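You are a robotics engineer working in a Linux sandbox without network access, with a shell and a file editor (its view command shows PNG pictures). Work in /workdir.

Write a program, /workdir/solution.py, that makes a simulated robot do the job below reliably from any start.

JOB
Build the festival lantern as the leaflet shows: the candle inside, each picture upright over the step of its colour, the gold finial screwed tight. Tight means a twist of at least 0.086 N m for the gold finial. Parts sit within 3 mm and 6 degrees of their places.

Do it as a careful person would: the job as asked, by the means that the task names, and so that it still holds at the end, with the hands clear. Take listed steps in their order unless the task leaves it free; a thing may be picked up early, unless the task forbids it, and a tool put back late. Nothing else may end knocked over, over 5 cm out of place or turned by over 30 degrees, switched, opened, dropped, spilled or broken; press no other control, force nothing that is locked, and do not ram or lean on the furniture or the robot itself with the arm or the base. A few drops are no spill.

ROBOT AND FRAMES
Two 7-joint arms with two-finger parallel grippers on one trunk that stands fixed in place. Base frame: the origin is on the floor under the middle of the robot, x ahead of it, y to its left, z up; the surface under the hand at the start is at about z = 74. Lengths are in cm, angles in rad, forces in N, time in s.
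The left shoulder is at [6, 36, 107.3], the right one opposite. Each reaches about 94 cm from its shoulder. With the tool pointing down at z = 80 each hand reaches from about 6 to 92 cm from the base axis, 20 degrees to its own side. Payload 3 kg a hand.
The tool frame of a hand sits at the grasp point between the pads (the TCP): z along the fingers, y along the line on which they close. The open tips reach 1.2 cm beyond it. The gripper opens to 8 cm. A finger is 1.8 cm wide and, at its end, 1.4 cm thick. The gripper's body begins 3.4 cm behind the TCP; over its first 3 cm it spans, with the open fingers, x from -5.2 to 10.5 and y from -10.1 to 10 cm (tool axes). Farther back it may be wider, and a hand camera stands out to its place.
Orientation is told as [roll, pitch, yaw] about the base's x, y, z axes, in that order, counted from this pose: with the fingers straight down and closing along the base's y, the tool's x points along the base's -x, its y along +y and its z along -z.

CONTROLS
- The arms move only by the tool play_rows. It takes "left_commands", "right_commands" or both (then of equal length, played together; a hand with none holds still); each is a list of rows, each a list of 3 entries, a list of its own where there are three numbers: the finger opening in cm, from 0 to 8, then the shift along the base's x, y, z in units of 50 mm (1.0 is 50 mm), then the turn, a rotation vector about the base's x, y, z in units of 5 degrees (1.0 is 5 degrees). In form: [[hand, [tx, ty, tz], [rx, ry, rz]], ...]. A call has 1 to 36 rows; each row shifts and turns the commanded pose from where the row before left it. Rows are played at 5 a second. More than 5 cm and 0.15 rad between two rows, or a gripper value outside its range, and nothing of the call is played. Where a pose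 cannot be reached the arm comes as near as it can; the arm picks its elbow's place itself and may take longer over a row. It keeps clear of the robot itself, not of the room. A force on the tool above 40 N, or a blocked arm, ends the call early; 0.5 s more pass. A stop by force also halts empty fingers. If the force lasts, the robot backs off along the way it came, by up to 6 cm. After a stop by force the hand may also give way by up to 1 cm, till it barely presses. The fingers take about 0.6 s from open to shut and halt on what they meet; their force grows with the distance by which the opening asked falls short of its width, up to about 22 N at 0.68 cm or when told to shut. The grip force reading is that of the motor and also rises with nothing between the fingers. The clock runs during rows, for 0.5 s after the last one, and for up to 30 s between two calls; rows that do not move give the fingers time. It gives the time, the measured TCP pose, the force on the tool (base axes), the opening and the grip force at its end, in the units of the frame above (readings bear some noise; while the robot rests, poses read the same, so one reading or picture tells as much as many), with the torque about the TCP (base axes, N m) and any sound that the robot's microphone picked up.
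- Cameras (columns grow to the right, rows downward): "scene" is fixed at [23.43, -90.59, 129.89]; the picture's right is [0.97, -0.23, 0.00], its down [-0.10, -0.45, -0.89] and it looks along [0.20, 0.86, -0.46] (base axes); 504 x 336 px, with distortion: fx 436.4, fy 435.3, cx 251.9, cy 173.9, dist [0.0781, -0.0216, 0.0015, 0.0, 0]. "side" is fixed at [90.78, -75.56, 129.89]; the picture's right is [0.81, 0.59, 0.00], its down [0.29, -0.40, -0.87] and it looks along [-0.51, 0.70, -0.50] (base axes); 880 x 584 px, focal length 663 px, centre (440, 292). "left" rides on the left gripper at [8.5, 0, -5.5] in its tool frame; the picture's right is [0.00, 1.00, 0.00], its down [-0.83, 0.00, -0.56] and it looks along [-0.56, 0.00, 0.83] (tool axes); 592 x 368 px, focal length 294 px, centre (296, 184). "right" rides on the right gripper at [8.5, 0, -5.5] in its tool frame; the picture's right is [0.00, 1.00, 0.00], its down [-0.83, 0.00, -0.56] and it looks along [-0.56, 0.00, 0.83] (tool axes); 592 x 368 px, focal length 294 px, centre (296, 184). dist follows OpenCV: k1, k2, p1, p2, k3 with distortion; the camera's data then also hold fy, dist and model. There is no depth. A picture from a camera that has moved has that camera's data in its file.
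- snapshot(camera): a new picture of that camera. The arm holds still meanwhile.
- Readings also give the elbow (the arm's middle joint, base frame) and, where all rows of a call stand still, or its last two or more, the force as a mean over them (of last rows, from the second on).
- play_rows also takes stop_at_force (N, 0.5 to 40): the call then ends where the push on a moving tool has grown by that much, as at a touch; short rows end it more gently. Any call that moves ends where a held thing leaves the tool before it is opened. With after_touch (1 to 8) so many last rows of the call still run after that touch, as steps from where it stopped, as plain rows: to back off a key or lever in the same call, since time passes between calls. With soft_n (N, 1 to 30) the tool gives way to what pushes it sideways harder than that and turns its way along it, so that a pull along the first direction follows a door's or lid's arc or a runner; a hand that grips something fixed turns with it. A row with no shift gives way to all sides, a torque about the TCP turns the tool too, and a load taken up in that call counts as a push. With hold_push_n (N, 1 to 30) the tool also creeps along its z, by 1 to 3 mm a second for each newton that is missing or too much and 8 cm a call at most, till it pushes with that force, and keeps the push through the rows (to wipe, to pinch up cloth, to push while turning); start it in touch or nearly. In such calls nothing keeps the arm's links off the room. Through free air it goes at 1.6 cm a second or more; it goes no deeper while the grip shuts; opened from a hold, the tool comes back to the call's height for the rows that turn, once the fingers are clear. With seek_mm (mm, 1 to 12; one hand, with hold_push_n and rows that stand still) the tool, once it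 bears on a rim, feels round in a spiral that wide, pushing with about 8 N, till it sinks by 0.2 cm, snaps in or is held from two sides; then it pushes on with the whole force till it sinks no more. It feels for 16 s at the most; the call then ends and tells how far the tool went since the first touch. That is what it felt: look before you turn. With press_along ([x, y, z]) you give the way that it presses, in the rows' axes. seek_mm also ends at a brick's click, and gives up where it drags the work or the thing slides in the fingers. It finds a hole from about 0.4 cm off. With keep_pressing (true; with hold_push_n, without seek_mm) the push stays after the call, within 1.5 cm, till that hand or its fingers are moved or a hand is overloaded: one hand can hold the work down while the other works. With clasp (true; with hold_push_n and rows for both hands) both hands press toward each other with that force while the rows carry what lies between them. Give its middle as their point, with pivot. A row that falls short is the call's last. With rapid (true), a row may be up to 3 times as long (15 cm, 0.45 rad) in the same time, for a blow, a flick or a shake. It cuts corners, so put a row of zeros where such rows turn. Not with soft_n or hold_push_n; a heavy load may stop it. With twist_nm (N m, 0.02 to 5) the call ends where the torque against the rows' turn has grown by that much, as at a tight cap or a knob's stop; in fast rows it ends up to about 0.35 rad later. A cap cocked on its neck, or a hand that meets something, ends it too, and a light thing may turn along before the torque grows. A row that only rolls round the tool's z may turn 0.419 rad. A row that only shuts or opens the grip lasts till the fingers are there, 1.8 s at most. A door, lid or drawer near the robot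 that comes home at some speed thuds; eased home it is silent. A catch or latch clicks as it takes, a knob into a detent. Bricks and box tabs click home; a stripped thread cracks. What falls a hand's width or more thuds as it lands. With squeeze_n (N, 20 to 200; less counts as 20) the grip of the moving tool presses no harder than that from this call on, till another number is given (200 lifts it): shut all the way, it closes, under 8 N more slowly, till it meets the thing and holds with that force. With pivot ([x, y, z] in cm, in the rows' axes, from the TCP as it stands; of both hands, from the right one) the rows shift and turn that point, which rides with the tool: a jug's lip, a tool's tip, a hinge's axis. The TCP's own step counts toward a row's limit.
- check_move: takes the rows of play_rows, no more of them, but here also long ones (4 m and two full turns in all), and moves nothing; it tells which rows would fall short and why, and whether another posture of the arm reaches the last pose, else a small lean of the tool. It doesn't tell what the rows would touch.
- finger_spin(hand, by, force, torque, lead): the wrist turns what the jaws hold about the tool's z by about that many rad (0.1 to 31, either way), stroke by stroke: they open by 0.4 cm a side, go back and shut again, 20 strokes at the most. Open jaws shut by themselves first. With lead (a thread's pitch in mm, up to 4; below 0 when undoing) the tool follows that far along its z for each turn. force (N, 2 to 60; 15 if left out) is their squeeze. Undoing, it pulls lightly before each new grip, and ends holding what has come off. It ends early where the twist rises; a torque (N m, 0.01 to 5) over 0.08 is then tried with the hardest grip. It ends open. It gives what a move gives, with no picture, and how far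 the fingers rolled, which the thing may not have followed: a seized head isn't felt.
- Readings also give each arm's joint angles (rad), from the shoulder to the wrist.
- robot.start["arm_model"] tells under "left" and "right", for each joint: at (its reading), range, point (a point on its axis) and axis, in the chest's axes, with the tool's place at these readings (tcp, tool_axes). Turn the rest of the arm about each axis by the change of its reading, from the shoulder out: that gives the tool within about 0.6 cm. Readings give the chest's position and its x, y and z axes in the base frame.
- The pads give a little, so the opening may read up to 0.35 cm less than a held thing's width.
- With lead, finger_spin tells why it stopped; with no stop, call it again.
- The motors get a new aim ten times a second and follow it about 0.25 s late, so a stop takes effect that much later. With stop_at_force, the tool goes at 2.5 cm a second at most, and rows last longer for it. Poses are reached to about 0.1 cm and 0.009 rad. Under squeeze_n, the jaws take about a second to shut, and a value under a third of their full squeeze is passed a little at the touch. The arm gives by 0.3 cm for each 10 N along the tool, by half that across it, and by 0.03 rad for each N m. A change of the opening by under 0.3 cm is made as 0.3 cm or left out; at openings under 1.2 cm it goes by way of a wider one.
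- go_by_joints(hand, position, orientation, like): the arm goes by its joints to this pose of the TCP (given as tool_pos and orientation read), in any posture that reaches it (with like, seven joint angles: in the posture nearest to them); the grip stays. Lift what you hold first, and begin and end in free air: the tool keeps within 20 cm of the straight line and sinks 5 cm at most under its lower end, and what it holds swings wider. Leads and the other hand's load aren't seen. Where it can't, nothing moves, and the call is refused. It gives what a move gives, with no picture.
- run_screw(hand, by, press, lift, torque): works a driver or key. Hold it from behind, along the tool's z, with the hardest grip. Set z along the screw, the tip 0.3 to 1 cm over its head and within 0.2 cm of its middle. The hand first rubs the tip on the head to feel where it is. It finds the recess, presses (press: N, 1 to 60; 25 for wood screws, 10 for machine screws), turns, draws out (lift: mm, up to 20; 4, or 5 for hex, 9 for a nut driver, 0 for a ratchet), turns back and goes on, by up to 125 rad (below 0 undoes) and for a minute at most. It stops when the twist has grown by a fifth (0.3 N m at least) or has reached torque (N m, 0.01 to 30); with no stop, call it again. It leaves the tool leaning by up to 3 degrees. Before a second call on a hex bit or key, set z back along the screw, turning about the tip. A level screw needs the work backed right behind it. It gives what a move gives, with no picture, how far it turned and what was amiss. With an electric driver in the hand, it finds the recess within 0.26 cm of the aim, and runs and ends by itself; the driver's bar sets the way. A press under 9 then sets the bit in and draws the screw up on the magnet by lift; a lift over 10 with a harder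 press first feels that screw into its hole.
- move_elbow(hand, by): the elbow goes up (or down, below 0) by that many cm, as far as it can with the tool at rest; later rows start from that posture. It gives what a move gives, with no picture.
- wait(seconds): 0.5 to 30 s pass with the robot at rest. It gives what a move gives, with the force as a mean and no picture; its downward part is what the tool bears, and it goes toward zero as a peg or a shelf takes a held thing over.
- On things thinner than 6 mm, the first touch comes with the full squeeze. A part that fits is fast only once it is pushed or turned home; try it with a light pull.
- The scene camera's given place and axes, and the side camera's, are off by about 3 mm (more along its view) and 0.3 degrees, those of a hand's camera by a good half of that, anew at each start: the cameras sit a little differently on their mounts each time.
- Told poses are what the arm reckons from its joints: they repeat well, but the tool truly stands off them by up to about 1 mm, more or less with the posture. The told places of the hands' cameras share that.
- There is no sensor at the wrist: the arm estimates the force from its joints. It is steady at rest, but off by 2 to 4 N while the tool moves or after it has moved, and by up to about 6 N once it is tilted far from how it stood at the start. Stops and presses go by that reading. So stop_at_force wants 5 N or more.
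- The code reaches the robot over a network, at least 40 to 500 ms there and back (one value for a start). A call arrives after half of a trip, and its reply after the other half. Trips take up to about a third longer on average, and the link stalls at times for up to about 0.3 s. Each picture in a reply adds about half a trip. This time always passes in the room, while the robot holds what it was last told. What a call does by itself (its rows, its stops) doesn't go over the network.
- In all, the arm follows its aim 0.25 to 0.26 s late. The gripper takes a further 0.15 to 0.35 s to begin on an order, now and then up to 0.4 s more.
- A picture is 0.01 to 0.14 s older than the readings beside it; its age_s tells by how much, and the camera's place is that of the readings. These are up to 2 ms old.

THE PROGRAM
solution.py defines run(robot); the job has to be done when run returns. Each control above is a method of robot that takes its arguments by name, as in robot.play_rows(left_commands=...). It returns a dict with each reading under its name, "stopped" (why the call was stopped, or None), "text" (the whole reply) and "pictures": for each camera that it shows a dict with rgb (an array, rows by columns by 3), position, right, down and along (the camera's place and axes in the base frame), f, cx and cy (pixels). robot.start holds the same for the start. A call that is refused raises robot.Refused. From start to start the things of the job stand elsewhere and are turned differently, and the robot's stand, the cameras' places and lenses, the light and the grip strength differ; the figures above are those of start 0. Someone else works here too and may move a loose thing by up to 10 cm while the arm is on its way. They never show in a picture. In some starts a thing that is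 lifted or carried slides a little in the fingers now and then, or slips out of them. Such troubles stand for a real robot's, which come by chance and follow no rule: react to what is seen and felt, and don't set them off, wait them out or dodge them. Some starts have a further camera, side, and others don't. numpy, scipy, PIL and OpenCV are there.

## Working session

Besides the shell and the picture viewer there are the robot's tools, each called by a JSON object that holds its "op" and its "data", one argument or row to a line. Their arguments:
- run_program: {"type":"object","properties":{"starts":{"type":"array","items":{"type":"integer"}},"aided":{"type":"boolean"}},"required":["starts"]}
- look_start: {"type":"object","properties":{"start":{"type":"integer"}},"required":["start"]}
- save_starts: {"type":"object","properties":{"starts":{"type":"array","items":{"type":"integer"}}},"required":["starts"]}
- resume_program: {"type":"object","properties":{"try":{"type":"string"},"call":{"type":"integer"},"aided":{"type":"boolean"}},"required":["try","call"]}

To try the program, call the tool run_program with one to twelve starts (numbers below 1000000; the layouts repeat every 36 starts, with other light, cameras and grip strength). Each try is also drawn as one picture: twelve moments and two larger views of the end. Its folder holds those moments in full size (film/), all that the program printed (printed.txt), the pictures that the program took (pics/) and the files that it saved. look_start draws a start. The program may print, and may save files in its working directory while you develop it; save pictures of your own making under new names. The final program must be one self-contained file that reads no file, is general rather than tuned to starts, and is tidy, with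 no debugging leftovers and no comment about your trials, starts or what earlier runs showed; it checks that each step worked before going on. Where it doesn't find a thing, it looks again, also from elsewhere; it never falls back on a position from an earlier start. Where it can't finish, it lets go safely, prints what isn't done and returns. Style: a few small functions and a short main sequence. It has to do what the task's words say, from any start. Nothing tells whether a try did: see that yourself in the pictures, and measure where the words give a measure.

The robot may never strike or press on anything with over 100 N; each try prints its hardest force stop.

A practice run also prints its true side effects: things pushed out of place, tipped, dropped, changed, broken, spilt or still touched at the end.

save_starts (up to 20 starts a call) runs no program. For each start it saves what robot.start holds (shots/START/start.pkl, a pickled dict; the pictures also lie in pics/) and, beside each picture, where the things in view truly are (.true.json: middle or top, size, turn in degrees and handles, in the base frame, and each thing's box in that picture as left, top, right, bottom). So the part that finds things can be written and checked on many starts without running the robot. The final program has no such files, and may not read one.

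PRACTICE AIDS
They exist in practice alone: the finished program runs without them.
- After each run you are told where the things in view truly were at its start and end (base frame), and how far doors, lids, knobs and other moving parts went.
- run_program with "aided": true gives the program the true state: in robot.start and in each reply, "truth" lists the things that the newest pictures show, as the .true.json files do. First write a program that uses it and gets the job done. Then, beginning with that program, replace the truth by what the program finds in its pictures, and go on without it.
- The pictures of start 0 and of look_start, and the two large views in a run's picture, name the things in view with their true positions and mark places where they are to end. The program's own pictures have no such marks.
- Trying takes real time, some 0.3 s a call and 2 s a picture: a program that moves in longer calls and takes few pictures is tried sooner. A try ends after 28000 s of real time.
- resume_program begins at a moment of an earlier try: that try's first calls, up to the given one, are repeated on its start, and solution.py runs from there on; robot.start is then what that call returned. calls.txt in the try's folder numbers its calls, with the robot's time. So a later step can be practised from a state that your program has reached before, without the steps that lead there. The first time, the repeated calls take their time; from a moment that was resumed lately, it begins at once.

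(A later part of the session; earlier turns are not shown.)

```bash
cd /workdir; grep -n "" runs/060_start32/log.txt | awk -F: '{print}' | sed -n '/\[333\] plan/,/\[384\] install/p' | cut -c1-200; sed -n 348,366p runs/060_start32/calls.txt | cut -c1-330; ls runs/060_start32 | grep -E "v0?3[5-6]" ; ls runs/060_start32 | tail -30
```

```text
224:[333] plan finial: left take [31.6  4.3 77.2] lean 8 yaw -24 strain 0.6 give [47.5 -0.4 97.6] lean 7 yaw -90 strain 0.1
225:   [335] fit lantern d=[-0.105  0.055 -0.028  0.001  0.003  0.002] out=0.84/181 det=0.75/422
226:   [335] fit top frame d=[ 0.225  0.026 -0.168 -0.     0.     0.007] out=0.85/28 det=0.71/63
227:   [337] swing left [3.72, 37.71, 139.8] moved 0.04
228:   [341] search finial 1.71 at [31.769  4.21  76.613] tilt 0.1 yaw 2.4
229:   [345] fit finial d=[-0.051  0.088  0.13  -0.002  0.001 -0.002] out=0.89/107 det=0.67/217
230:   [347] fit finial d=[-0.029  0.004  0.024 -0.001  0.001  0.001] out=0.90/120 det=0.75/245
231:   [350] fit finial (held) d=[ 0.054  0.006 -0.019 -0.003 -0.001 -0.   ] out=0.70/84 det=0.62/193
232:[350] pick gap 2.48 force 24.9
233:   [353] fit finial (held) d=[ 0.076 -0.002 -0.036 -0.006  0.002  0.   ] out=0.94/84 det=0.53/193
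234:   [353] fit lantern d=[-0.018  0.     0.055  0.001  0.    -0.   ] out=0.86/180 det=0.76/428
235:   [355] fit lantern d=[-0.012  0.008  0.038 -0.    -0.001 -0.002] out=0.84/140 det=0.71/354
236:[355] line_up off [ 0.02   0.03   1.621 -0.001  0.001  0.003] f [-1.  -0.7  1.8]
237:[356] lower left 0.31 f [-1.8  0.1  7.1] posts []
238:   [360] fit finial (held) d=[ 0.024  0.002 -0.019 -0.006  0.003 -0.001] out=0.94/84 det=0.65/193
239:   [360] fit lantern d=[ 0.132  0.152  0.141 -0.003  0.005 -0.013] out=0.09/170 det=0.24/422
240:[360] line_up SETBACK the lantern is not where it was
241:[360] install SETBACK the lantern is not where it was
242:Setback: the lantern is not where it was.
243:   [362] STOP stopped in row 14 (left hand): the force on the tool passed its limit at 47 N (the reading [([-1.9, 0.3, 1.1], [31.74, 4.17, 84.85])] None
244:[362] set_down SETBACK the left arm was stopped on its way
245:   [363] STOP stopped in row 2 (left hand): the force on the tool changed by as much as was asked; the c [([-1.0, -0.2, 0.5], [31.73, 4.1, 84.91])] None
246:[363] lower left 10.91 f [-1.  -0.2  0.5] posts []
247:   [367] swing left [-5.69, 41.41, 137.3] moved 0.04
248:   [375] search lantern 0.52 at [47.545 -0.36  85.677] tilt 0.1 yaw -91.0
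249:   [375] search finial 1.41 at [31.44   4.116 84.765] tilt 0.6 yaw -19.2
250:   [375] search large roof 1.43 at [32.201  4.186 78.248] tilt 8.2 yaw -24.3
251:   [375] search top frame 0.71 at [45.83  -3.806 79.865] tilt 30.9 yaw 24.5
252:   [375] search small roof 0.50 at [70.423 23.282 79.292] tilt 48.1 yaw -97.3
253:=== checkpoint 375 survey
254:   [380] fit lantern d=[-0.028  0.017 -0.126 -0.002  0.001  0.016] out=0.83/231 det=0.78/691
255:   [380] fit post d=[ 0.011  0.042 -0.003  0.    -0.     0.014] out=0.65/35 det=0.88/139
256:   [380] fit post d=[ 0.016  0.07   0.014 -0.    -0.002 -0.038] out=0.68/52 det=0.90/106
257:   [380] fit top frame d=[-0.185  0.59  -0.315  0.015  0.035 -0.024] out=0.15/191 det=0.18/367
258:[380] confirm SETBACK the top frame does not sit in its place
259:   [384] search top frame 0.44 at [46.7   -5.547 79.25 ] tilt 0.0 yaw -3.6
260:[384] inspect SETBACK the top frame is not where it was
261:[384] install SETBACK the top frame is not where it was
348 512.5 s play_rows
349 513.6 s play_rows
350 513.7 s snapshot
351 518.6 s play_rows
352 519.3 s play_rows
353 519.4 s snapshot
354 521.6 s play_rows
355 521.7 s snapshot
356 524.5 s play_rows
357 525.5 s play_rows
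358 526.6 s play_rows
359 527.6 s play_rows
360 527.6 s snapshot
361 531.6 s play_rows
362 534.8 s play_rows
363 535.8 s play_rows
364 537.2 s play_rows
365 538.5 s play_rows
366 542.7 s play_rows
v0350.pkl
v0353.pkl
v0355.pkl
v0360.pkl
v0368.pkl
v0659.pkl
v0661.pkl
v0663.pkl
v0665.pkl
v0668.pkl
v0670.pkl
v0673.pkl
v0675.pkl
v0678.pkl
v0680.pkl
v0683.pkl
v0685.pkl
v0688.pkl
v0690.pkl
v0693.pkl
v0695.pkl
v0697.pkl
v0699.pkl
v0703.pkl
v0705.pkl
v0708.pkl
v0710.pkl
v0713.pkl
v0715.pkl
v0718.pkl
v0720.pkl
v0723.pkl
v0725.pkl
v0728.pkl
v0730.pkl
```

```bash
cd /workdir; cat src/3_arm.py; cat dev/pv.py
```

```text
# ---------------------------------------------------------------- moving

class Arm:
    """One arm with its gripper and camera."""

    def __init__(self, robot, side):
        self.robot, self.side, self.readings = robot, side, robot.start
        self.sign = 1 if side == 'left' else -1
        self.model = robot.start['arm_model'][side]
        self.chest = pose(robot.start['chest position'], turn_of(np.transpose(robot.start['chest axes'])))
        self.shoulder = put(self.chest, self.model['point'][1])
        self.opening = 8.0
        self.correction = np.eye(4)  # from the camera's told pose to its true one
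        self.load = self.source = None  # the part in the fingers, and where it was taken
        self.grasp = self.hold = None  # the tool's pose in its frame as meant, and its pose in the tool's as seen
        self.pinch = 0  # the gap of the fingers on it

    def read(self, name):
        return np.array(self.readings[f'{self.side}_{name}'])

    def tool(self):
        turn = Rotation.from_euler('xyz', self.read('orientation')).as_rotvec()
        return pose(self.read('tool_pos'), turn) @ DOWN

    def coordinates(self, tool):
        """Gives position, lean and yaw, the yaw unwound as the wrist can take it."""
        lean, yaw = lean_and_yaw(tool @ DOWN)
        easy = self.easy_yaw(tool[:3, 3])
        return np.r_[tool[:3, 3], lean, easy + wrap(yaw - easy)]

    def easy_yaw(self, point):
        x, y, _ = point - self.shoulder
        return np.arctan2(y, x) - self.sign * np.pi / 4

    def tool_at(self, angles):
        frame, model = self.chest, self.model
        for point, axis, angle in zip(np.array(model['point']), np.array(model['axis']), angles - model['at']):
            turned = pose(turn=axis * angle)
            frame = frame @ pose(point - put(turned, point)) @ turned
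        return frame @ pose(model['tcp'], turn_of(np.transpose(model['tool_axes'])))

    def posture(self, tool):
        """Gives the joint angles that reach a pose with the elbow straight up."""
        def errors(angles):
            miss = inv(tool) @ self.tool_at(angles)
            return np.r_[miss[:3, 3], 30 * turn_of(miss), 3 * angles[2]]

        x, y, _ = tool[:3, 3] - self.shoulder
        first, limits = -self.sign * np.arctan2(y, x), np.transpose(self.model['range'])
        guess = np.clip((first, 0, 0, 2, 0, 1.1, first + self.sign * self.coordinates(tool)[6]), *limits)
        return least_squares(errors, guess, bounds=limits, ftol=1e-4).x

    def waypoints(self, path, step, turn_step=0.12):
        frames = [path[0]]
        for a, b in zip(map(self.coordinates, path), map(self.coordinates, path[1:])):
            turn = norm(b[3:6] - a[3:6]) + abs(b[6] - a[6])
            count = int(np.ceil(max(norm(b[:3] - a[:3]) / step, turn / turn_step, 1e-6)))
            frames += [pose(c[:3], c[3:6]) @ spin(c[6]) @ DOWN for c in np.linspace(a, b, count + 1)[1:]]
        return frames

    def rows(self, path, *steps):
        frames = self.waypoints(path, *steps)
        return [[self.opening, list((b - a)[:3, 3] / 5), list(np.degrees(turn_of(b @ inv(a))) / 5)]
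                for a, b in zip(frames, frames[1:])]

    def strain(self, tool):
        """Rates how awkward a pose is for the arm; above about 15 it is hardly in reach."""
        stretch = norm(self.wrist(tool) - self.shoulder)
        twist = self.coordinates(tool)[6] - self.easy_yaw(tool[:3, 3])
        excess = ((stretch - 62) / 2.2, (28 - stretch) / 3, (22 - stretch) * 2, (twist / 1.5) ** 2,
                  tilt_of(tool @ DOWN) / 0.4, (-self.sign * (tool[1, 3] + 3) - 4) / 8)
        return (np.maximum(excess, 0) ** 2).sum()

    def wrist(self, tool):
        """Gives the middle of the wrist, which stands off the tool's axis toward the shoulder."""
        flange = put(tool, (0, 0, -20.7))
        aside = np.cross(np.cross(tool[:3, 2], self.shoulder - flange), tool[:3, 2])
        return flange + 8.8 * aside / norm(aside)

    def note(self, readings):
        """Keeps new readings, and makes sure that what was held is still there."""
        self.readings = readings
        if self.load and (self.read('finger_gap') < 0.4 * self.pinch or 'left the tool' in str(readings['stopped'])):
            part, self.load = self.load, None
            part.pose = self.tool() @ self.hold
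            raise Setback(f'the {part.name} left the fingers')

    def play(self, rows, **options):
        """Plays the rows and tells whether they ran to their end."""
        for k in range(0, len(rows), 36):
            self.note(self.robot.play_rows(**{f'{self.side}_commands': rows[k:k + 36]}, **options))
            if self.readings['stopped']:
                return False
        return True

    def move(self, *path, step=4.0, start=None, **options):
        return self.play(self.rows([self.tool() if start is None else start, *path], step), **options)

    def can_follow(self, *path):
        rows = self.rows([self.tool(), *path], 30, 0.7)
        return 'short' not in self.robot.check_move(**{f'{self.side}_commands': rows})['text']

    def straighten(self):
        """Brings the elbow back up, with the tool in its place, if it has drifted out to the side."""
        tool = self.tool()
        across = np.cross(self.wrist(tool) - self.shoulder, (0, 0, 1))
        if abs((self.read('elbow') - self.shoulder) @ across) > 5 * norm(across):
            with suppress(self.robot.Refused):
                self.note(self.robot.go_by_joints(
                    hand=self.side, position=self.read('tool_pos').tolist(),
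                    orientation=self.read('orientation').tolist(), like=self.posture(tool).tolist()))

    def grip(self, opening):
        self.opening = opening
        self.play([[opening, [0, 0, 0], [0, 0, 0]]] * 2)

    def press(self):
        self.play([[self.opening, [0, 0, 0], [0, 0, 0]]] * 8, hold_push_n=10, press_along=[0, 0, -1])

    def drag(self, *path):
        """Presses the fingertips on something and slides it along a level path, feeling for it anew now and then."""
        for k in range(0, len(path) - 1, 3):
            self.move(up(-0.6) @ path[k], step=0.2, stop_at_force=6)
            sunk = up((self.tool() - path[k])[2, 3] - 0.35)
            if not self.move(*(sunk @ tool for tool in path[k:k + 4]), step=0.3, stop_at_force=22):
                break
        self.move(up(4) @ self.tool(), step=1)

    def trace(self, start, path):
        """Goes gently through openings and poses, and tells whether nothing was in the way."""
        rows = []
        for opening, tool in path:
            self.opening = opening
            rows += self.rows([start, tool], 0.45)
            start = tool
        return self.play(rows, stop_at_force=25)

    def screw(self, twist):
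        """Turns what stands between the fingers clockwise, stroke by stroke; gives why it stopped, if it did."""
        self.readings = self.robot.finger_spin(hand=self.side, by=25, force=15, torque=twist, lead=1)
        return self.readings['stopped']

    def look(self):
        picture = self.robot.snapshot(camera=self.side)['pictures'][self.side]
        return View(picture, float(self.read('finger_gap')), self.correction)

    def calibrate(self):
        self.correction = find_correction(self.look(), float(self.read('finger_gap')))


def camera_at(point, yaw, slant):
    """Gives the tool pose that puts the camera at point, its view slant off the vertical."""
    tool = spin(yaw) @ pitch(np.arcsin(-MOUNT[0, 2]) - slant) @ DOWN
    return pose(point - tool[:3, :3] @ MOUNT[:3, 3]) @ tool


def hand_boxes(opening):
    """Gives boxes (lowest and highest corner) that hold the hand, in the tool's frame; a narrow gap counts as solid."""
    half, inner = opening / 2, opening / 2 * (opening > 2.5)
    return np.array([[(-1, inner, -1), (1, half + 1.45, 1.2)], [(-1, -half - 1.45, -1), (1, -inner, 1.2)],
                     [(-1.2, inner, -3.4), (1.2, half + 2.7, -1)], [(-1.2, -half - 2.7, -3.4), (1.2, -inner, -1)],
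                     [(-3.1, -10.2, -12), (3.1, 10.2, -3.4)], [(-5.2, -1.8, -12), (10.5, 1.8, -3.5)],
                     [(-7, -7, -32), (7, 7, -12)]])


class Room:
    """What a hand has to keep clear of: points on the edges of things, and balls (x, y, z, radius) for the rest."""
    WALL = np.array([(0, 1052, 15, 1000)])  # on the board's left, as near as it may be
    LEAFLET = np.array([(22.5 + 0.73 * z, y, z, 2) for y in range(-8, 52, 3) for z in range(0, 26, 3)])

    def __init__(self, board, things, arms):
        self.board = board
        self.points = np.vstack([put(thing.pose, thing.shape.wire) for thing in (board, *things)])
        bounds = np.vstack([self.WALL, self.LEAFLET])
        feet = [(*arm.shoulder[:2], z, 7.5) for arm in arms for z in np.linspace(TABLE, arm.shoulder[2], 9)]
        self.balls = np.vstack([np.c_[put(board.pose, bounds[:, :3]), bounds[:, 3]], feet])

    def floor(self, points):
        """Gives the height of the board or the table under each point."""
        over = abs(put(inv(self.board.pose), points)) < self.board.shape.high
        return np.where(over[..., 0] & over[..., 1], BOARD, TABLE)

    def on_board(self, tool):
        """Tells whether the tips of the shut fingers are over the board."""
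        return self.floor(put(tool, 1.2 - 2.4 * CUBE)).min() == BOARD

    def headroom(self, arm, tool, boxes):
        """Gives the least distance from the wrist and from boxes that ride on the tool to the things and the floor."""
        corners, wrist = put(tool, np.where(CUBE[:, None], boxes[:, 1], boxes[:, 0])), arm.wrist(tool)
        near = self.points[((self.points > corners.min((0, 1)) - 2) & (self.points < corners.max((0, 1)) + 8)).all(1)]
        return min(distances(put(inv(tool), near), boxes).min(initial=9), (corners[..., 2] - self.floor(corners)).min(),
                   norm(near - wrist, axis=1).min(initial=wrist[2] - BOARD) - 7.5)

    def effort(self, arm, tools, opening):
        """Rates how awkward and how cramped these poses are; infinite if one of them won't do."""
        strain, boxes, gap = max(map(arm.strain, tools)), hand_boxes(opening), np.inf
        for tool in tools:
            if strain > 25 or gap < 0.2:
                break
            to_balls = distances(put(inv(tool), self.balls[:, :3]), boxes) - self.balls[:, 3]
            gap = min(gap, self.headroom(arm, tool, boxes), to_balls.min())
        return np.inf if strain > 25 or gap < 0.2 else strain + 4 * max(1.2 - gap, 0)


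CUBE = np.array(list(product((False, True), repeat=3)))


def distances(points, boxes):
    """Gives the distance from each point to the nearest of the boxes."""
    outside = np.maximum(np.maximum(boxes[:, :1] - points, points - boxes[:, 1:]), 0)
    return np.sqrt(np.einsum('bpk,bpk->bp', outside, outside).min(0))
# pv.py run n[:x0,y0,x1,y1] ...: montage of saved views
import sys,glob,pickle,cv2,numpy as np
d=sorted(glob.glob(f'runs/{sys.argv[1]}*'))[0]; ims=[]; fs=sorted(glob.glob(d+'/v*.pkl'))
for a in sys.argv[2:]:
    n,_,c=a.partition(':'); f=min(fs,key=lambda f:abs(int(f[-8:-4])-int(n))); im=np.array(pickle.load(open(f,'rb'))[0]['rgb'])
    if c: x0,y0,x1,y1=map(int,c.split(',')); im=im[y0:y1,x0:x1]
    im=cv2.resize(im,(592,368),interpolation=cv2.INTER_CUBIC); cv2.putText(im,f[-8:-4],(5,20),0,.7,(255,0,0),2); ims.append(im)
if len(ims)%2: ims.append(ims[0]*0)
cv2.imwrite('dev/a.png',np.vstack([np.hstack(ims[k:k+2]) for k in range(0,len(ims),2)])[...,::-1])
```

```bash
cd /workdir; cat src/1_geometry.py
```

```text
"""Builds the festival lantern with two arms, guided by the cameras on the hands.

Lengths are in cm and angles in rad. A pose is a 4 x 4 matrix; a part's own
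frame has its origin under its middle and z up.
"""
from collections import Counter
from contextlib import suppress
from copy import copy
from dataclasses import dataclass
from functools import cache
from itertools import cycle, pairwise, product, takewhile

import cv2
import numpy as np
from numpy.lib.stride_tricks import sliding_window_view
from numpy.linalg import inv, norm
from scipy.optimize import least_squares
from scipy.spatial import ConvexHull
from scipy.spatial.transform import Rotation

TABLE, BOARD, RACK = 74.0, 75.2, 76.7  # heights of their tops
QUARTER = np.pi / 2
ROUND = 12  # so many turns are tried for a round part


class Setback(Exception):
    """A step did not work out; the job may look again and retry."""


# ---------------------------------------------------------------- geometry

def pose(shift=(0, 0, 0), turn=(0, 0, 0)):
    result = np.eye(4)
    result[:3, :3] = Rotation.from_rotvec(np.array(turn, float)).as_matrix()
    result[:3, 3] = shift
    return result


def spin(angle):
    return pose(turn=(0, 0, angle))


def pitch(angle):
    return pose(turn=(0, angle, 0))


def roll(angle):
    return pose(turn=(angle, 0, 0))


def up(height):
    return pose((0, 0, height))


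def put(frame, points):
    return np.asarray(points) @ frame[:3, :3].T + frame[:3, 3]


def turn_of(frame):
    return Rotation.from_matrix(frame[:3, :3]).as_rotvec()


def tilt_of(frame):
    return np.arccos(np.clip(frame[2, 2], -1, 1))


def lean_and_yaw(frame):
    """Splits a rotation into a turn about the vertical and a lean after it."""
    hinge = np.cross((0, 0, 1), frame[:3, 2])
    lean = hinge / (norm(hinge) + 1e-12) * tilt_of(frame)
    level = pose(turn=-lean) @ frame
    return lean, np.arctan2(level[1, 0], level[0, 0])


def levelled(frame, height):
    return pose((*frame[:2, 3], height)) @ spin(lean_and_yaw(frame)[1])


def wrap(angle, period=2 * np.pi):
    return (angle + period / 2) % period - period / 2


def box(colour, xs, ys, zs):
    return [(colour, np.array(list(product(xs, ys, zs)), float))]


def lathe(colour, *profile, sides=24):
    angles = (np.arange(sides) + 0.5) * 2 * np.pi / sides
    return [(colour, np.array([(r * np.cos(a), r * np.sin(a), z)
                               for r, z in profile for a in angles]))]


def pyramid(colour, *profile):
    return lathe(colour, *[(half * np.sqrt(2), z) for half, z in profile], sides=4)


def moved(frame, solids):
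    return [(colour, put(frame, corners)) for colour, corners in solids]


def around(solids, count=4):
    return sum((moved(spin(k * 2 * np.pi / count), solids) for k in range(count)), [])


def tube(colour, inner, outer, zs):
    return around(box(colour, (inner, outer), (-outer, outer), zs))


def edges_of(hull):
    """Gives the ends of each edge of a convex solid and the normals of the faces that meet there."""
    for i, neighbours in enumerate(hull.neighbors):
        for j in neighbours[neighbours > i]:
            a, b = hull.equations[[i, j], :3]
            if a @ b < 0.9999:
                yield *hull.points[np.intersect1d(hull.simplices[i], hull.simplices[j])], a, b


class Shape:
    """Coloured convex solids with points along the edges of the sharp ones."""

    def __init__(self, sharp, rounded=(), fewest=1):
        self.sharp, self.rounded = sharp, rounded
        self.solids = solids = [*sharp, *rounded]
        hulls = [ConvexHull(corners) for _, corners in solids]
        self.colours = np.array([colour for colour, _ in solids])
        self.planes = [np.unique(hull.equations.round(6), axis=0) for hull in hulls]
        self.corners = np.vstack([corners for _, corners in solids])
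        self.low, self.high = self.corners.min(0), self.corners.max(0)
        self.middle = (self.low + self.high) / 2
        samples = [(*sample, hull.points.mean(0), [k] * 3)
                   for k, hull in enumerate(hulls[:len(sharp)]) for sample in self.along_edges(hull, fewest)]
        samples = np.array(samples)
        samples = samples[self.on_surface(samples)].transpose(1, 0, 2)
        self.points, self.tangents, self.face_a, self.face_b, self.centres, owners = samples
        self.hues = self.colours[owners[:, 0].astype(int)]
        wire = np.vstack([np.linspace(p, q, 2 + int(norm(q - p) / 0.7)) for hull in hulls for p, q, _, _ in edges_of(hull)])
        wire = wire[np.argsort(-wire[:, 2])]
        self.wire = wire[np.unique((wire / 0.5).round(), axis=0, return_index=True)[1]]

    @staticmethod
    def along_edges(hull, fewest):
        for p, q, a, b in edges_of(hull):
            count = max(fewest, round(5 * np.sqrt(norm(q - p))))
            for k in range(count):
                yield p + (q - p) * (k + 0.5) / count, (q - p) / norm(q - p), a, b

    def on_surface(self, samples):
        """Tells which edge points are not on a seam between solids of one colour."""
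        points, _, a, b, _, owners = samples.transpose(1, 0, 2)
        owners = owners[:, 0].astype(int)
        free = np.ones(len(points), bool)
        for k, planes in enumerate(self.planes):
            kin = (self.colours[owners] == self.colours[k]) & (owners != k)
            for way in (a + b, a - b, b - a):
                free &= ~kin | (((points + 0.01 * way) @ planes[:, :3].T + planes[:, 3]).max(1) > 0)
        return free

    def hides(self, eye, points, hues=None):
        """Tells which points lie behind the shape, or behind solids of their own hue."""
        rays = eye - points
        lengths = norm(rays, axis=1)
        off_line = norm(np.cross(rays, eye - self.middle), axis=1) / lengths
        near = off_line < norm(self.high - self.middle)
        hidden = np.zeros(len(points), bool)
        for colour, planes in zip(self.colours, self.planes):
            k = np.flatnonzero(near if hues is None else near & (hues == colour))
            if len(k):
                rate = rays[k] @ planes[:, :3].T + 1e-12
                crossing = -(points[k] @ planes[:, :3].T + planes[:, 3] + 0.005) / rate
                enter = np.where(rate < 0, crossing, 0).max(1).clip(0)
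                leave = np.where(rate > 0, crossing, 1).min(1).clip(None, 1)
                hidden[k] |= (leave - enter) * lengths[k] > 0.01
        return hidden

    def edges_facing(self, eye, creases):
        """Gives the points on the solids' outlines, and on their creases if asked."""
        rays = (eye - self.points) / norm(eye - self.points, axis=1, keepdims=True)
        a, b = (rays * self.face_a).sum(1), (rays * self.face_b).sum(1)
        sharp = (self.face_a * self.face_b).sum(1) < 0.85
        return np.flatnonzero((a * b < 0) | ((np.minimum(a, b) > 0.1) & sharp & creases))


# ---------------------------------------------------------------- the kit

SIDES = ('yellow', 'blue', 'orange', 'purple')  # the steps, anticlockwise from the plinth's -y
FLOOR, SILL, POST_LENGTH, EAVES, THICKNESS = 1.4, 2.4, 12.4, 14.3, 0.3
SLOTS = [pose((-10, -16 - 5.6 * k, 0)) for k in range(4)]  # of the panel rack, on the board
SOCKETS = [pose((-9, 14.5 + 6 * k, 0)) for k in range(4)]


def board_shape():
    slot, socket = around(box('green', (-3, 3), (0.25, 0.7), (0, 1.4)), 2), tube('green', 1.1, 1.4, (0, 1.1))
    racks = [moved(place, slot) for place in SLOTS] + [moved(place, socket) for place in SOCKETS]
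    return Shape(sum(racks, box('green', (-17, 17), (-37, 37), (TABLE - BOARD, 0))))


def plinth_shape():
    sockets = around(moved(pose((5, 5, 0)), tube('brown', 1.065, 1.4, (FLOOR, SILL))))
    ring = around(box('gold', (2.055, 2.3), (-0.3, 0.3), (FLOOR, 1.9)), 24)
    steps = [moved(spin(k * QUARTER), box(colour, (-3.6, 3.6), (-5.6, -4.4), (FLOOR, SILL))
                   + box(colour, (-3, 3), (-7.1, -5.6), (FLOOR, 1.9)))
             for k, colour in enumerate(SIDES)]
    return Shape(sum(steps, sockets + ring), pyramid('brown', (7.5, 0), (7.5, FLOOR)))


def post_shape():
    return Shape(pyramid('red', (0.5, 0), (0.5, POST_LENGTH))
                 + around(box('red', (0.225, 0.89), (0.225, 0.89), (0, POST_LENGTH))))


def panel_shape(colour):
    profile = ((4.15, 0), (4.4, 0.5), (4.4, 10.5))
    corners = [(side * x, face * THICKNESS / 2, z) for side, face, (x, z) in product((-1, 1), (-1, 1), profile)]
    shape = Shape([(colour, np.array(corners))], fewest=10)
    shape.wire = np.vstack([shape.wire, np.mgrid[-3.3:3.3:7j, :1, 1.2:9.3:8j].reshape(3, -1).T])
    return shape


def frame_shape():
    return Shape(around(box('red', (3.5, 6.5), (3.5, 6.5), (0, 0.75)))
                 + pyramid('red', (6.48, 0.8), (6.48, 1.28)) + pyramid('red', (1.08, 1.28), (1.08, 6.98))
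                 + lathe('gold', (0.3, 6.98), (0.3, 8.1), sides=12),
                 around(box('gold', (6, 6.45), (-3.5, 3.5), (0, 0.75))))


def roof_shape(half, height):
    slopes = around([('blue', np.array([(x, side * x, z) for side in (-1, 1) for x, z in
                                        ((half - 0.6, 0.1), (1.75, 0.1), (1.75, height - 1.1))]))])
    return Shape(tube('blue', 1.15, half, (0, 0.35)) + tube('blue', 1.15, 1.8, (0.35, height)), slopes)


def candle_shape():
    return Shape(lathe('cream', (1.8, 0), (1.9, 0.1), (1.9, 3.4), (1.7, 3.6))
                 + lathe('gold', (0.25, 3.6), (0.45, 4.2), (0.12, 5.35), sides=12))


def finial_shape():
    return Shape(lathe('gold', (1.7, 0), (1.7, 0.3)) + lathe('gold', (1.25, 0.3), (1.25, 1.3), (0.68, 1.75))
                 + lathe('gold', (0.66, 1.75), (0.87, 2.2), (0.72, 2.65), (0.15, 3.2)))


@dataclass(eq=False)
class Part:
    """A piece of the kit."""
    name: str
    shape: Shape
    turns: int = 1  # in how many turns about its axis it looks the same
    seat: np.ndarray = None  # its pose in the finished lantern, in the plinth's frame
    step: int = 0  # in the leaflet
    grip: float = 0  # the height at which the TCP holds it
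    depth: float = 0  # how far it goes down from the first contact to its seat
    slide: float = 0  # the last bit of the way, which it slides by itself
    thread: float = 0  # the last bit of the way, which it is screwed down
    tilts: tuple = ()  # at which it may come to rest besides upright
    waists: tuple = ()  # the heights at which it may be taken when it lies
    racked: bool = False
    snug: bool = False  # it has to be pressed home
    covers: bool = False  # in the fingers it hides its seat from the camera
    rests_on: tuple = ()
    pose: np.ndarray = None
    home: np.ndarray = None  # where it was first taken
    seated: bool = False

    def hides(self, eye, points, hues=None):
        back = inv(self.pose)
        return self.shape.hides(put(back, eye), put(back, points), hues)

    def corners(self):
        return put(self.pose, self.shape.corners)

    def middle(self):
        return put(self.pose, self.shape.middle)

    @property
    def thin(self):
        return self.name.endswith('panel')

    @property
    def ends(self):
        """Gives the turns that may put the part's ends one for the other without changing its looks much."""
        return [np.eye(4), up(self.shape.high[2]) @ pitch(np.pi)][:1 + self.racked]

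    def lies(self):
        return tilt_of(self.pose) > 0.8 and (self.racked or self.turns == ROUND)

    def span(self, grasp):
        """Gives how far the fingers have to be open to get round the part."""
        x, y, z = put(inv(grasp), self.shape.wire).T
        return max(2 * abs(y[(abs(x) < 1.3) & (z < 1.2)]).max(initial=0), THICKNESS)

    def resting(self, stance, floor):
        """Gives the pose in which the part, turned as stance, rests on a floor with its middle over the origin."""
        stance = stance @ pose(-self.shape.middle)
        return up(floor - put(stance, self.shape.corners)[:, 2].min()) @ stance


@cache
def joined(*parts):
    """Gives the shape that these parts make when they are in their seats."""
    return Shape(sum((moved(part.seat, part.shape.sharp) for part in parts), []),
                 sum((moved(part.seat, part.shape.rounded) for part in parts), []))


def make_kit():
    """Gives the board, the plinth and the other parts in the leaflet's order."""
    board = Part('board', board_shape())
    plinth = Part('plinth', plinth_shape(), seat=np.eye(4))
    candle = Part('candle', candle_shape(), ROUND, up(FLOOR), step=2, grip=2.8, depth=0.55, snug=True,
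                  tilts=(0.45, QUARTER), waists=(1.9,))
    posts = [Part('post', post_shape(), 4, spin(k * QUARTER) @ pose((5, -5, FLOOR)), step=3, grip=11.5, depth=1.0,
                  tilts=(0.45, 0.9, 1.33, QUARTER), waists=(8.9, 10.8), racked=True) for k in range(4)]
    panels = [Part(f'{colour} panel', panel_shape(colour), 2, spin(k * QUARTER) @ pose((0, -5, SILL)),
                   step=5 - k // 2, grip=8.6, depth=11.4, tilts=(0.08, 0.28, 0.55, 1.0, 1.45), racked=True,
                   rests_on=(posts[k - 1], posts[k])) for k, colour in enumerate(SIDES)]
    frame = Part('top frame', frame_shape(), 4, up(FLOOR + POST_LENGTH - 0.8), step=6, grip=6.0, depth=0.8,
                 tilts=(0.15, 0.5, 0.9), covers=True, rests_on=posts)
    large = Part('large roof', roof_shape(7.8, 3.0), 4, up(EAVES), step=7, grip=3.1, depth=6.9, slide=0.45,
                 tilts=(0.15, 0.5, 0.9), covers=True, rests_on=[frame])
    small = Part('small roof', roof_shape(4.6, 2.8), 4, up(EAVES + 3), step=8, grip=2.8, depth=3.9,
                 tilts=(0.2, 0.5, 0.9), covers=True, rests_on=[frame])
    finial = Part('finial', finial_shape(), ROUND, up(EAVES + 5.8), step=9, grip=1.7, depth=1.1, thread=0.5,
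                  tilts=(0.45, 1.94), waists=(0.15,), covers=True, rests_on=[frame])
    yellow, blue, orange, purple = panels
    return board, plinth, [candle, *posts, purple, orange, blue, yellow, frame, large, small, finial]
```

```bash
cd /workdir; cat src/2_vision.py
```

```text
# ---------------------------------------------------------------- seeing

DOWN = np.diag([-1.0, 1.0, -1.0, 1.0])  # the tool with its fingers straight down
MOUNT = np.array([[0, -0.8271, -0.5621, 8.5], [1, 0, 0, 0], [0, -0.5621, 0.8271, -5.5], [0, 0, 0, 1]])
COLOURS = {  # hue and its spread in degrees, range of saturation, least brightness
    'red': (3, 17, 0.37, 1, 0.08), 'orange': (28, 10, 0.45, 1, 0.2), 'gold': (45, 15, 0.42, 1, 0.12),
    'yellow': (56, 12, 0.4, 1, 0.2), 'blue': (217, 20, 0.3, 1, 0.1), 'purple': (272, 24, 0.25, 1, 0.12),
    'cream': (65, 42, 0.085, 0.4, 0.3), 'green': (152, 22, 0.25, 1, 0.1)}
CELL = 0.5  # of the grid on which parts are looked for
BOARD_TINT = np.array([0.62, 1, 0.82])


def colour_masks(image):
    hue, saturation, value = cv2.split(cv2.cvtColor(cv2.GaussianBlur(image, (0, 0), 0.7) / 255, cv2.COLOR_RGB2HSV))
    return {name: np.float32((abs(wrap(hue - mean, 360)) < spread) & (saturation > pale)
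                             & (saturation <= rich) & (value > dark))
            for name, (mean, spread, pale, rich, dark) in COLOURS.items()}


def without_cast(image):
    """Balances the colours on the green board, where enough of it shows."""
    board = image[colour_masks(image)['green'] > 0] + 1
    if len(board) < 3000:
        return image
    return image * np.float32(np.clip(BOARD_TINT / np.median(board / board[:, 1:2], axis=0), 0.88, 1.12))


def finger_solids(gap):
    tip = box('finger', (-0.95, 0.95), (gap / 2 - 0.05, gap / 2 + 1.6), (-0.7, 1.05))[0][1]
    root = box('finger', (-1.25, 1.25), (gap / 2 + 0.6, gap / 2 + 2.9), (-3.4, -2.2))[0][1]
    return around([('finger', tip), ('finger', np.vstack([tip[tip[:, 2] < 0], root]))], 2)


class View:
    """A picture from a hand, with the camera's pose and a mask for each colour."""

    def __init__(self, picture, gap, correction):
        axes = np.column_stack([picture[key] for key in ('right', 'down', 'along')])
        self.told = pose(picture['position'], Rotation.from_matrix(axes).as_rotvec())
        self.camera = self.told @ correction
        self.tool = self.told @ inv(MOUNT)
        self.focal = picture['f']
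        self.centre = np.array([picture['cx'], picture['cy']]) - 0.5
        self.image = np.asarray(picture['rgb'], np.float32)
        self.masks = colour_masks(without_cast(self.image))
        self.clear = np.zeros(self.image.shape[:2], np.float32)
        self.clear[3:-3, 3:-3] = 1
        self.blank(self.clear, [put(self.tool, corners) for _, corners in finger_solids(gap)])

    def blank(self, mask, solids, margin=1):
        for corners in solids:
            outline = cv2.convexHull(np.int32(self.project(corners).round()))
            cv2.fillConvexPoly(mask, outline, 0)
            cv2.polylines(mask, [outline], True, 0, margin)

    def without(self, parts):
        """Gives the view with the colours of these parts rubbed out."""
        view = copy(self)
        view.masks = {hue: mask.copy() for hue, mask in self.masks.items()}
        for part in parts:
            for hue in set(part.shape.colours) & set(COLOURS):
                solids = [put(part.pose, corners) for colour, corners in part.shape.solids if colour == hue]
                for mask in {'gold': ('gold', 'yellow'), 'yellow': ('gold', 'yellow')}.get(hue, [hue]):
                    view.blank(view.masks[mask], solids, 5)
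        return view

    def patches_of(self, part, others):
        """Gives the view with a panel's picture painted over in its colour, and blind where other parts show."""
        view = copy(self)
        view.masks = {hue: self.masks[hue].copy() for hue in set(part.shape.hues) & set(COLOURS)}
        for mask in view.masks.values() if part.thin else ():
            for outline in cv2.findContours(np.uint8(mask), cv2.RETR_EXTERNAL, cv2.CHAIN_APPROX_SIMPLE)[0]:
                cv2.fillConvexPoly(mask, cv2.convexHull(outline), 1)
        free = self.clear.copy()
        self.blank(free, [put(other.pose, corners) for other in others for _, corners in other.shape.solids])
        view.clear = self.clear * np.max([free, *view.masks.values()], axis=0)
        return view

    def project(self, points):
        return self.pixels_of(put(inv(self.camera), points))

    def pixels_of(self, local):
        return local[..., :2] / np.maximum(local[..., 2:], 0.5) * self.focal + self.centre

    def far_points(self, pixels):
        return put(self.camera, np.insert((pixels - self.centre) / self.focal, 2, 1, axis=-1) * 100)


def sample(image, pixels):
    return cv2.remap(image, np.float32(pixels), None, cv2.INTER_LINEAR, borderMode=cv2.BORDER_REPLICATE)


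def visible_edges(view, part, scene, creases):
    """Gives a part's edge points that show in a view, their pixels and their outward normals."""
    shape, eye = part.shape, view.camera[:3, 3]
    index = shape.edges_facing(put(inv(part.pose), eye), creases)
    points = put(part.pose, shape.points[index])
    pixels = view.project(points)
    along = view.project(points + 0.01 * shape.tangents[index] @ part.pose[:3, :3].T) - pixels
    normals = along[:, ::-1] * (1, -1) / (norm(along, axis=1, keepdims=True) + 1e-12)
    outward = pixels - view.project(put(part.pose, shape.centres[index]))
    normals *= np.sign((normals * outward).sum(1, keepdims=True))
    shows = sample(view.clear, pixels[None])[0] > 0.99
    if part.racked and tilt_of(part.pose) < 0.3:
        shows &= points[:, 2] > RACK
    for thing in {part, *scene}:
        shows[shows] = ~thing.hides(eye, points[shows])
        if not creases:
            beside = view.far_points(pixels[shows] + 2.5 * normals[shows])
            shows[shows] = ~thing.hides(eye, beside, shape.hues[index[shows]])
    if not creases:
        shows &= np.isin(shape.hues[index], list(COLOURS))
    return index[shows], pixels[shows], normals[shows]


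def nearest_edges(view, part, scene, stage):
    """Looks across each edge for where the part's colour ends, or else for a step in the picture.

    Gives the edge points, their normals, and the places found along these (NaN for none),
    both scaled so that a miss of 1 is the stage's whole reach.
    """
    by_colour, width, reach = stage
    reach = max(reach, min(30, width * view.focal / norm(part.middle() - view.camera[:3, 3])))
    index, pixels, normals = visible_edges(view, part, scene, not by_colour)
    if not len(index):
        return np.zeros((0, 3)), normals, np.zeros(0)
    steps = np.arange(-reach - 1.5, reach + 1.6, 0.5)
    lines = pixels[:, None] + steps[:, None] * normals[:, None]
    if by_colour:
        hues = part.shape.hues[index]
        profile = sum(sample(view.masks[hue], lines) * (hues == hue)[:, None] for hue in set(hues))
        slope, least = profile[:, :-3] - profile[:, 3:], 0.5
    else:
        along = normals[:, None, ::-1] * (1, -1)
        profile = sum(sample(view.image, lines + k * along) for k in (-1.2, 0, 1.2)) / 3
        slope, least = norm(profile[:, 3:] - profile[:, :-3], axis=2), 8
    before, at, after = slope[:, :-2], slope[:, 1:-1], slope[:, 2:]
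    peaks = (at >= before) & (at > after) & (at > least) & (at > 0.25 * at.max(1, keepdims=True))
    peaks &= sample(view.clear, lines)[:, 2:-3] > 0.99
    offsets = steps[1:-4] + 0.75 + 0.25 * (before - after) / np.minimum(before - 2 * at + after, -1e-6)
    offsets = np.where(peaks, offsets, np.inf)
    best = offsets[np.arange(len(index)), abs(offsets).argmin(1)]
    places = np.where(np.isfinite(best), best + (pixels * normals).sum(1), np.nan)
    return part.shape.points[index], normals / reach, places / reach


def misses(views, edges, frame, swell=0):
    """Gives how far each edge point is off if its part stands at frame and shows swell pixels too wide."""
    return np.concatenate([(view.project(put(frame, points)) * normals).sum(1) + swell * norm(normals, axis=1) - places
                           for view, (points, normals, places) in zip(views, edges)])


def settle(errors_of, change):
    """Finds the change, in units of its spread, that best removes the errors, outliers aside."""
    def residuals(change):
        errors = 4 * errors_of(change)
        errors = errors[np.isfinite(errors)]
        return np.r_[np.sign(errors) * np.sqrt(np.log1p(errors ** 2) * min(1, 100 / (len(errors) + 1))), change]

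    return least_squares(residuals, change, method='lm', ftol=1e-4).x


OUTLINE = ((True, 0.9, 8), (True, 0.5, 5), (True, 0.25, 3.5))  # by colour, reach in cm, least reach in pixels
CREASES = ((False, 0.9, 8), (False, 0.4, 5))
DETAIL = ((False, 0, 4), (False, 0, 2.5), (False, 0, 1.5))


def fit(part, views, scene, spread, stages=OUTLINE + DETAIL, expected=None, pivot=None):
    """Moves a part onto its edges in the views, and gives how far from its expected pose that is.

    spread tells how far it may be from there, along its axes and turned about the pivot; it is the result's unit.
    """
    expected = part.pose if expected is None else expected
    about = expected @ (pose(part.shape.middle) if pivot is None else pivot)
    local, change = inv(about) @ expected, np.zeros(7)

    def placed(change):
        return about @ pose(*(change[:6] * spread).reshape(2, 3)) @ local

    for stage in stages:
        edges = [nearest_edges(view, part, scene, stage) for view in views]
        change = settle(lambda change: misses(views, edges, placed(change), 0.3 * change[6]), change)
        part.pose = placed(change)
    return norm(change[:6])


def outline_match(part, views, scene, stage=(True, 0.16, 3)):
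    """Gives the share of the part's outline that shows where it should, and how long that outline is."""
    edges = [nearest_edges(view, part, scene, stage) for view in views]
    errors = misses(views, edges, part.pose)
    return (abs(errors) < 0.75).sum() / (len(errors) + 5), len(errors)


def find_correction(view, gap):
    """Works out from the outer edges of the dark finger pads how the camera truly sits on its hand."""
    grey = np.log(cv2.GaussianBlur(view.image.mean(2), (0, 0), 0.7) + 5)
    edge = np.vstack([np.linspace((0.84, 0.935, -0.39), (0.84, 0.935, 0.73), 12),
                      np.linspace((0.63, 0.825, -0.56), (-0.69, 0.825, -0.56), 12)]) + (0, gap / 2, 0)
    points = put(inv(MOUNT), np.vstack([edge, edge * (1, -1, 1)]))
    outward, best = np.sign(points[:, :1]) * (1.2, 0), np.zeros(3)
    for step in (0.045, 0.006):
        shifts = best + step * np.mgrid[-15:16, -15:16, -15:16].reshape(3, -1).T
        pixels = view.pixels_of(points - shifts[:, None])
        best = shifts[(sample(grey, pixels + outward) - sample(grey, pixels - outward)).sum(1).argmax()]
    return pose(best)


def probes(part, count=40):
    """Gives points just inside a part and points beside it, their hues, and +1 or -1 for which."""
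    random, shape = np.random.default_rng(0), part.shape
    index = random.choice(np.flatnonzero(np.isin(shape.hues, list(COLOURS))), count)
    inside = shape.points[index] + np.clip(0.5 * (shape.centres - shape.points)[index], -0.4, 0.4)
    angles, axes = np.arange(count) * 2 * np.pi / count, [0, 2 if part.thin else 1]
    ways = np.c_[np.cos(angles), np.sin(angles)]
    ways /= abs(ways).max(1, keepdims=True)
    beside, half = inside.copy(), (shape.high - shape.middle)[axes]
    beside[:, axes] = shape.middle[axes] + ways * (half + 0.9)
    if part.thin:
        inside[:, axes] = shape.middle[axes] + ways * (half - np.resize((0.5, 1.5), (count, 1)))
    return np.vstack([inside, beside]), np.tile(shape.hues[index], 2), np.repeat([1, -1], count)


def colours_at(views, points, hues):
    """Gives for each point how many views show it at all, and how many show it in each of the hues."""
    counts = 0
    for view in views:
        pixels = view.project(points).reshape(len(points), -1, 2)
        counts = counts + np.array([sample(mask * view.clear, pixels) for mask in (1, *map(view.masks.get, hues))])
    return counts.reshape(-1, *points.shape[:-1])


def colour_match(part, views):
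    """Tells how well the part's colours show at its pose, and not beside it."""
    points, hues, signs = probes(part)
    hues, index = np.unique(hues, return_inverse=True)
    counts = colours_at(views, put(part.pose, points), hues)
    return np.choose(index, counts[1:]) @ signs / (1 + len(points) / 4 + counts[0].sum() / 2)


def likely_poses(part, views, stances, low, high, count):
    """Gives the few distinct poses, shifted from a stance by between low and high, at which the part's colours show best."""
    points, hues, signs = probes(part)
    hues, index = np.unique(hues, return_inverse=True)
    cells = np.int32([put(stance, points) / CELL + 0.5 for stance in stances] + np.array(1000)) - 1000
    first, size = cells.min((0, 1)), np.int32(np.subtract(high, low) / CELL) + 1
    grid = np.moveaxis(np.indices(size + cells.max((0, 1)) - first), 0, -1)
    counts = colours_at(views, (grid + first) * CELL + low, hues)
    stride = 2 if len(stances) > 100 else 1
    shares = sliding_window_view(counts[1:] / (counts[0] + 0.5), size, (1, 2, 3))[..., ::stride, ::stride, ::stride]
    ranked = []
    for stance, probed in zip(stances, cells - first):
        scores = np.tensordot(np.float32(signs), shares[(index, *probed.T)], 1)
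        scores -= np.maximum(np.arange(scores.shape[2]) * stride * CELL + TABLE - BOARD, 0)
        for k in np.argpartition(-scores.ravel(), 30)[:30]:
            ranked.append((scores.flat[k], low + np.multiply(np.unravel_index(k, scores.shape), stride * CELL), stance))
    poses = []
    for _, shift, stance in sorted(ranked, key=lambda entry: -entry[0])[:1000]:
        frame = pose(shift) @ stance
        if len(poses) < count and all(norm((frame - other)[:3]) > 1.2 for other in poses):
            poses.append(frame)
    return poses


def stances_of(part, floor, upset):
    """Gives the ways in which a part stands on a floor and, if it may be upset, leans or lies there."""
    count = 1 if part.turns == ROUND else 24 // part.turns
    stances = [spin(k * np.pi / 12) for k in range(count)]
    if upset:
        yaws = np.arange(0, 6.2, np.pi / (6 if part.turns == ROUND else 12))
        skews = np.arange(6 if part.thin else 1) * np.pi / 6
        stances += [spin(yaw) @ roll(tilt) @ pitch(skew) for yaw, tilt, skew in product(yaws, part.tilts, skews)]
    return [part.resting(stance, floor) for stance in stances]


def spread_of(slack, upset):
    """Gives how far a loose part may be off a guess that is good to about slack."""
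    return np.array([slack, slack, 0.7, 0.2, 0.2, 0.2] if upset else [slack, slack, 0.07, 0.004, 0.004, 0.2])


def search(part, views, scene, near=None, hints=()):
    """Finds a part near a point, or anywhere on the table, and gives how well it matches (0 to 2)."""
    low, high = ((16, -52), (88, 54)) if near is None else (near[:2] - 11, near[:2] + 11)
    others = [other for other in scene if other is not part]
    rest = [view.without(others) for view in views]
    patches = [view.patches_of(part, others) for view in rest]
    results, known = [], [] if part.pose is None else [part.pose]
    upward = sum(frame[:3, 2] for frame in known) + np.array([0, 0, 0.3])
    for floor, upset in ((BOARD, False), (TABLE, False), (TABLE, True)):
        stances = stances_of(part, floor, upset)
        guesses = likely_poses(part, patches, stances, (*low, 0), (*high, 4 * upset), 3 + 5 * upset)
        for part.pose in [*known, *hints, *guesses]:
            fit(part, rest, scene, spread_of(1, upset), OUTLINE + OUTLINE[-1:])
            match = outline_match(part, rest, scene)[0] + colour_match(part, patches)
            doubt = 0.07 * (upset or tilt_of(part.pose) > 0.12) + 0.02 * (floor < BOARD)
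            results.append((match - doubt - 0.08 * np.clip(part.corners()[:, 2].min() - BOARD, 0, 3), part.pose, upset))
        score, part.pose, upset = max(results, key=lambda result: result[0])
        if score > 1.25 and near is None and part.turns != ROUND:
            break
    part.pose = max((part.pose @ end for end in part.ends), key=lambda frame: frame[:3, 2] @ upward)
    fit(part, views, scene, spread_of(0.2, upset), DETAIL)
    return score


def bulges(panel, view, scene, by_colour):
    """Gives how far a panel's outline sticks out at each corner that should be cut, against the side above it."""
    points, normals, _ = edges = nearest_edges(view, panel, scene, (by_colour, 0.3, 3))
    pixel = norm(panel.middle() - view.camera[:3, 3]) / view.focal
    out = -misses([view], [edges], panel.pose) / norm(normals, axis=1) * pixel
    for side in (-1, 1):
        here = (points[:, 0] * side > 4) & np.isfinite(out)
        cut, flank = out[here & (abs(points[:, 2] - 0.2) < 0.15)], out[here & (abs(points[:, 2] - 1.5) < 1)]
        if len(cut) > 3 and len(flank) > 1:
            yield np.median(cut) - np.median(flank)


def find_top(panel, views, scene):
    """Turns a panel's frame round if its cut corners, which mark its foot, show at the other end."""
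    uncut, before = [], panel.pose
    for panel.pose in (before @ end for end in panel.ends):
        uncut.append(sum(np.clip(bulge - 0.06, -0.08, 0.08) for view, by_colour in product(views, (True, False))
                         for bulge in bulges(panel, view, scene, by_colour)))
    panel.pose = before @ panel.ends[int(uncut[0] > uncut[1] + 0.03)]


def find_board(board, views):
    """Lays the board over the green that the views show, and gives the share of its outline that matches."""
    grid = np.dstack(np.meshgrid(np.arange(10, 100, 0.5), np.arange(-60, 65, 0.5), BOARD))
    green = sum(sample((view.masks['green'] - 0.4) * view.clear, view.project(grid)) for view in views)
    cover = cv2.blur(green.clip(-0.4, 0.4), tuple(np.int32(4 * board.shape.high[:2])))
    board.pose = pose(grid.reshape(-1, 3)[cover.argmax()])
    for stages in (OUTLINE[:1] * 3, OUTLINE):
        fit(board, views, [], spread_of(1, False), stages)
    board.pose = levelled(board.pose, BOARD)
    return outline_match(board, views, [], (True, 0.4, 4))[0]
```

```bash
cd /workdir; python dev/pv.py 060_start32 350 355 360 368; ls runs/060_start32/film 2>/dev/null | head -20
```

```text
00_0s.png
01_65s.png
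02_107s.png
03_176s.png
04_280s.png
05_392s.png
06_647s.png
07_858s.png
08_1100s.png
09_1368s.png
10_1647s.png
11_1963s.png
```

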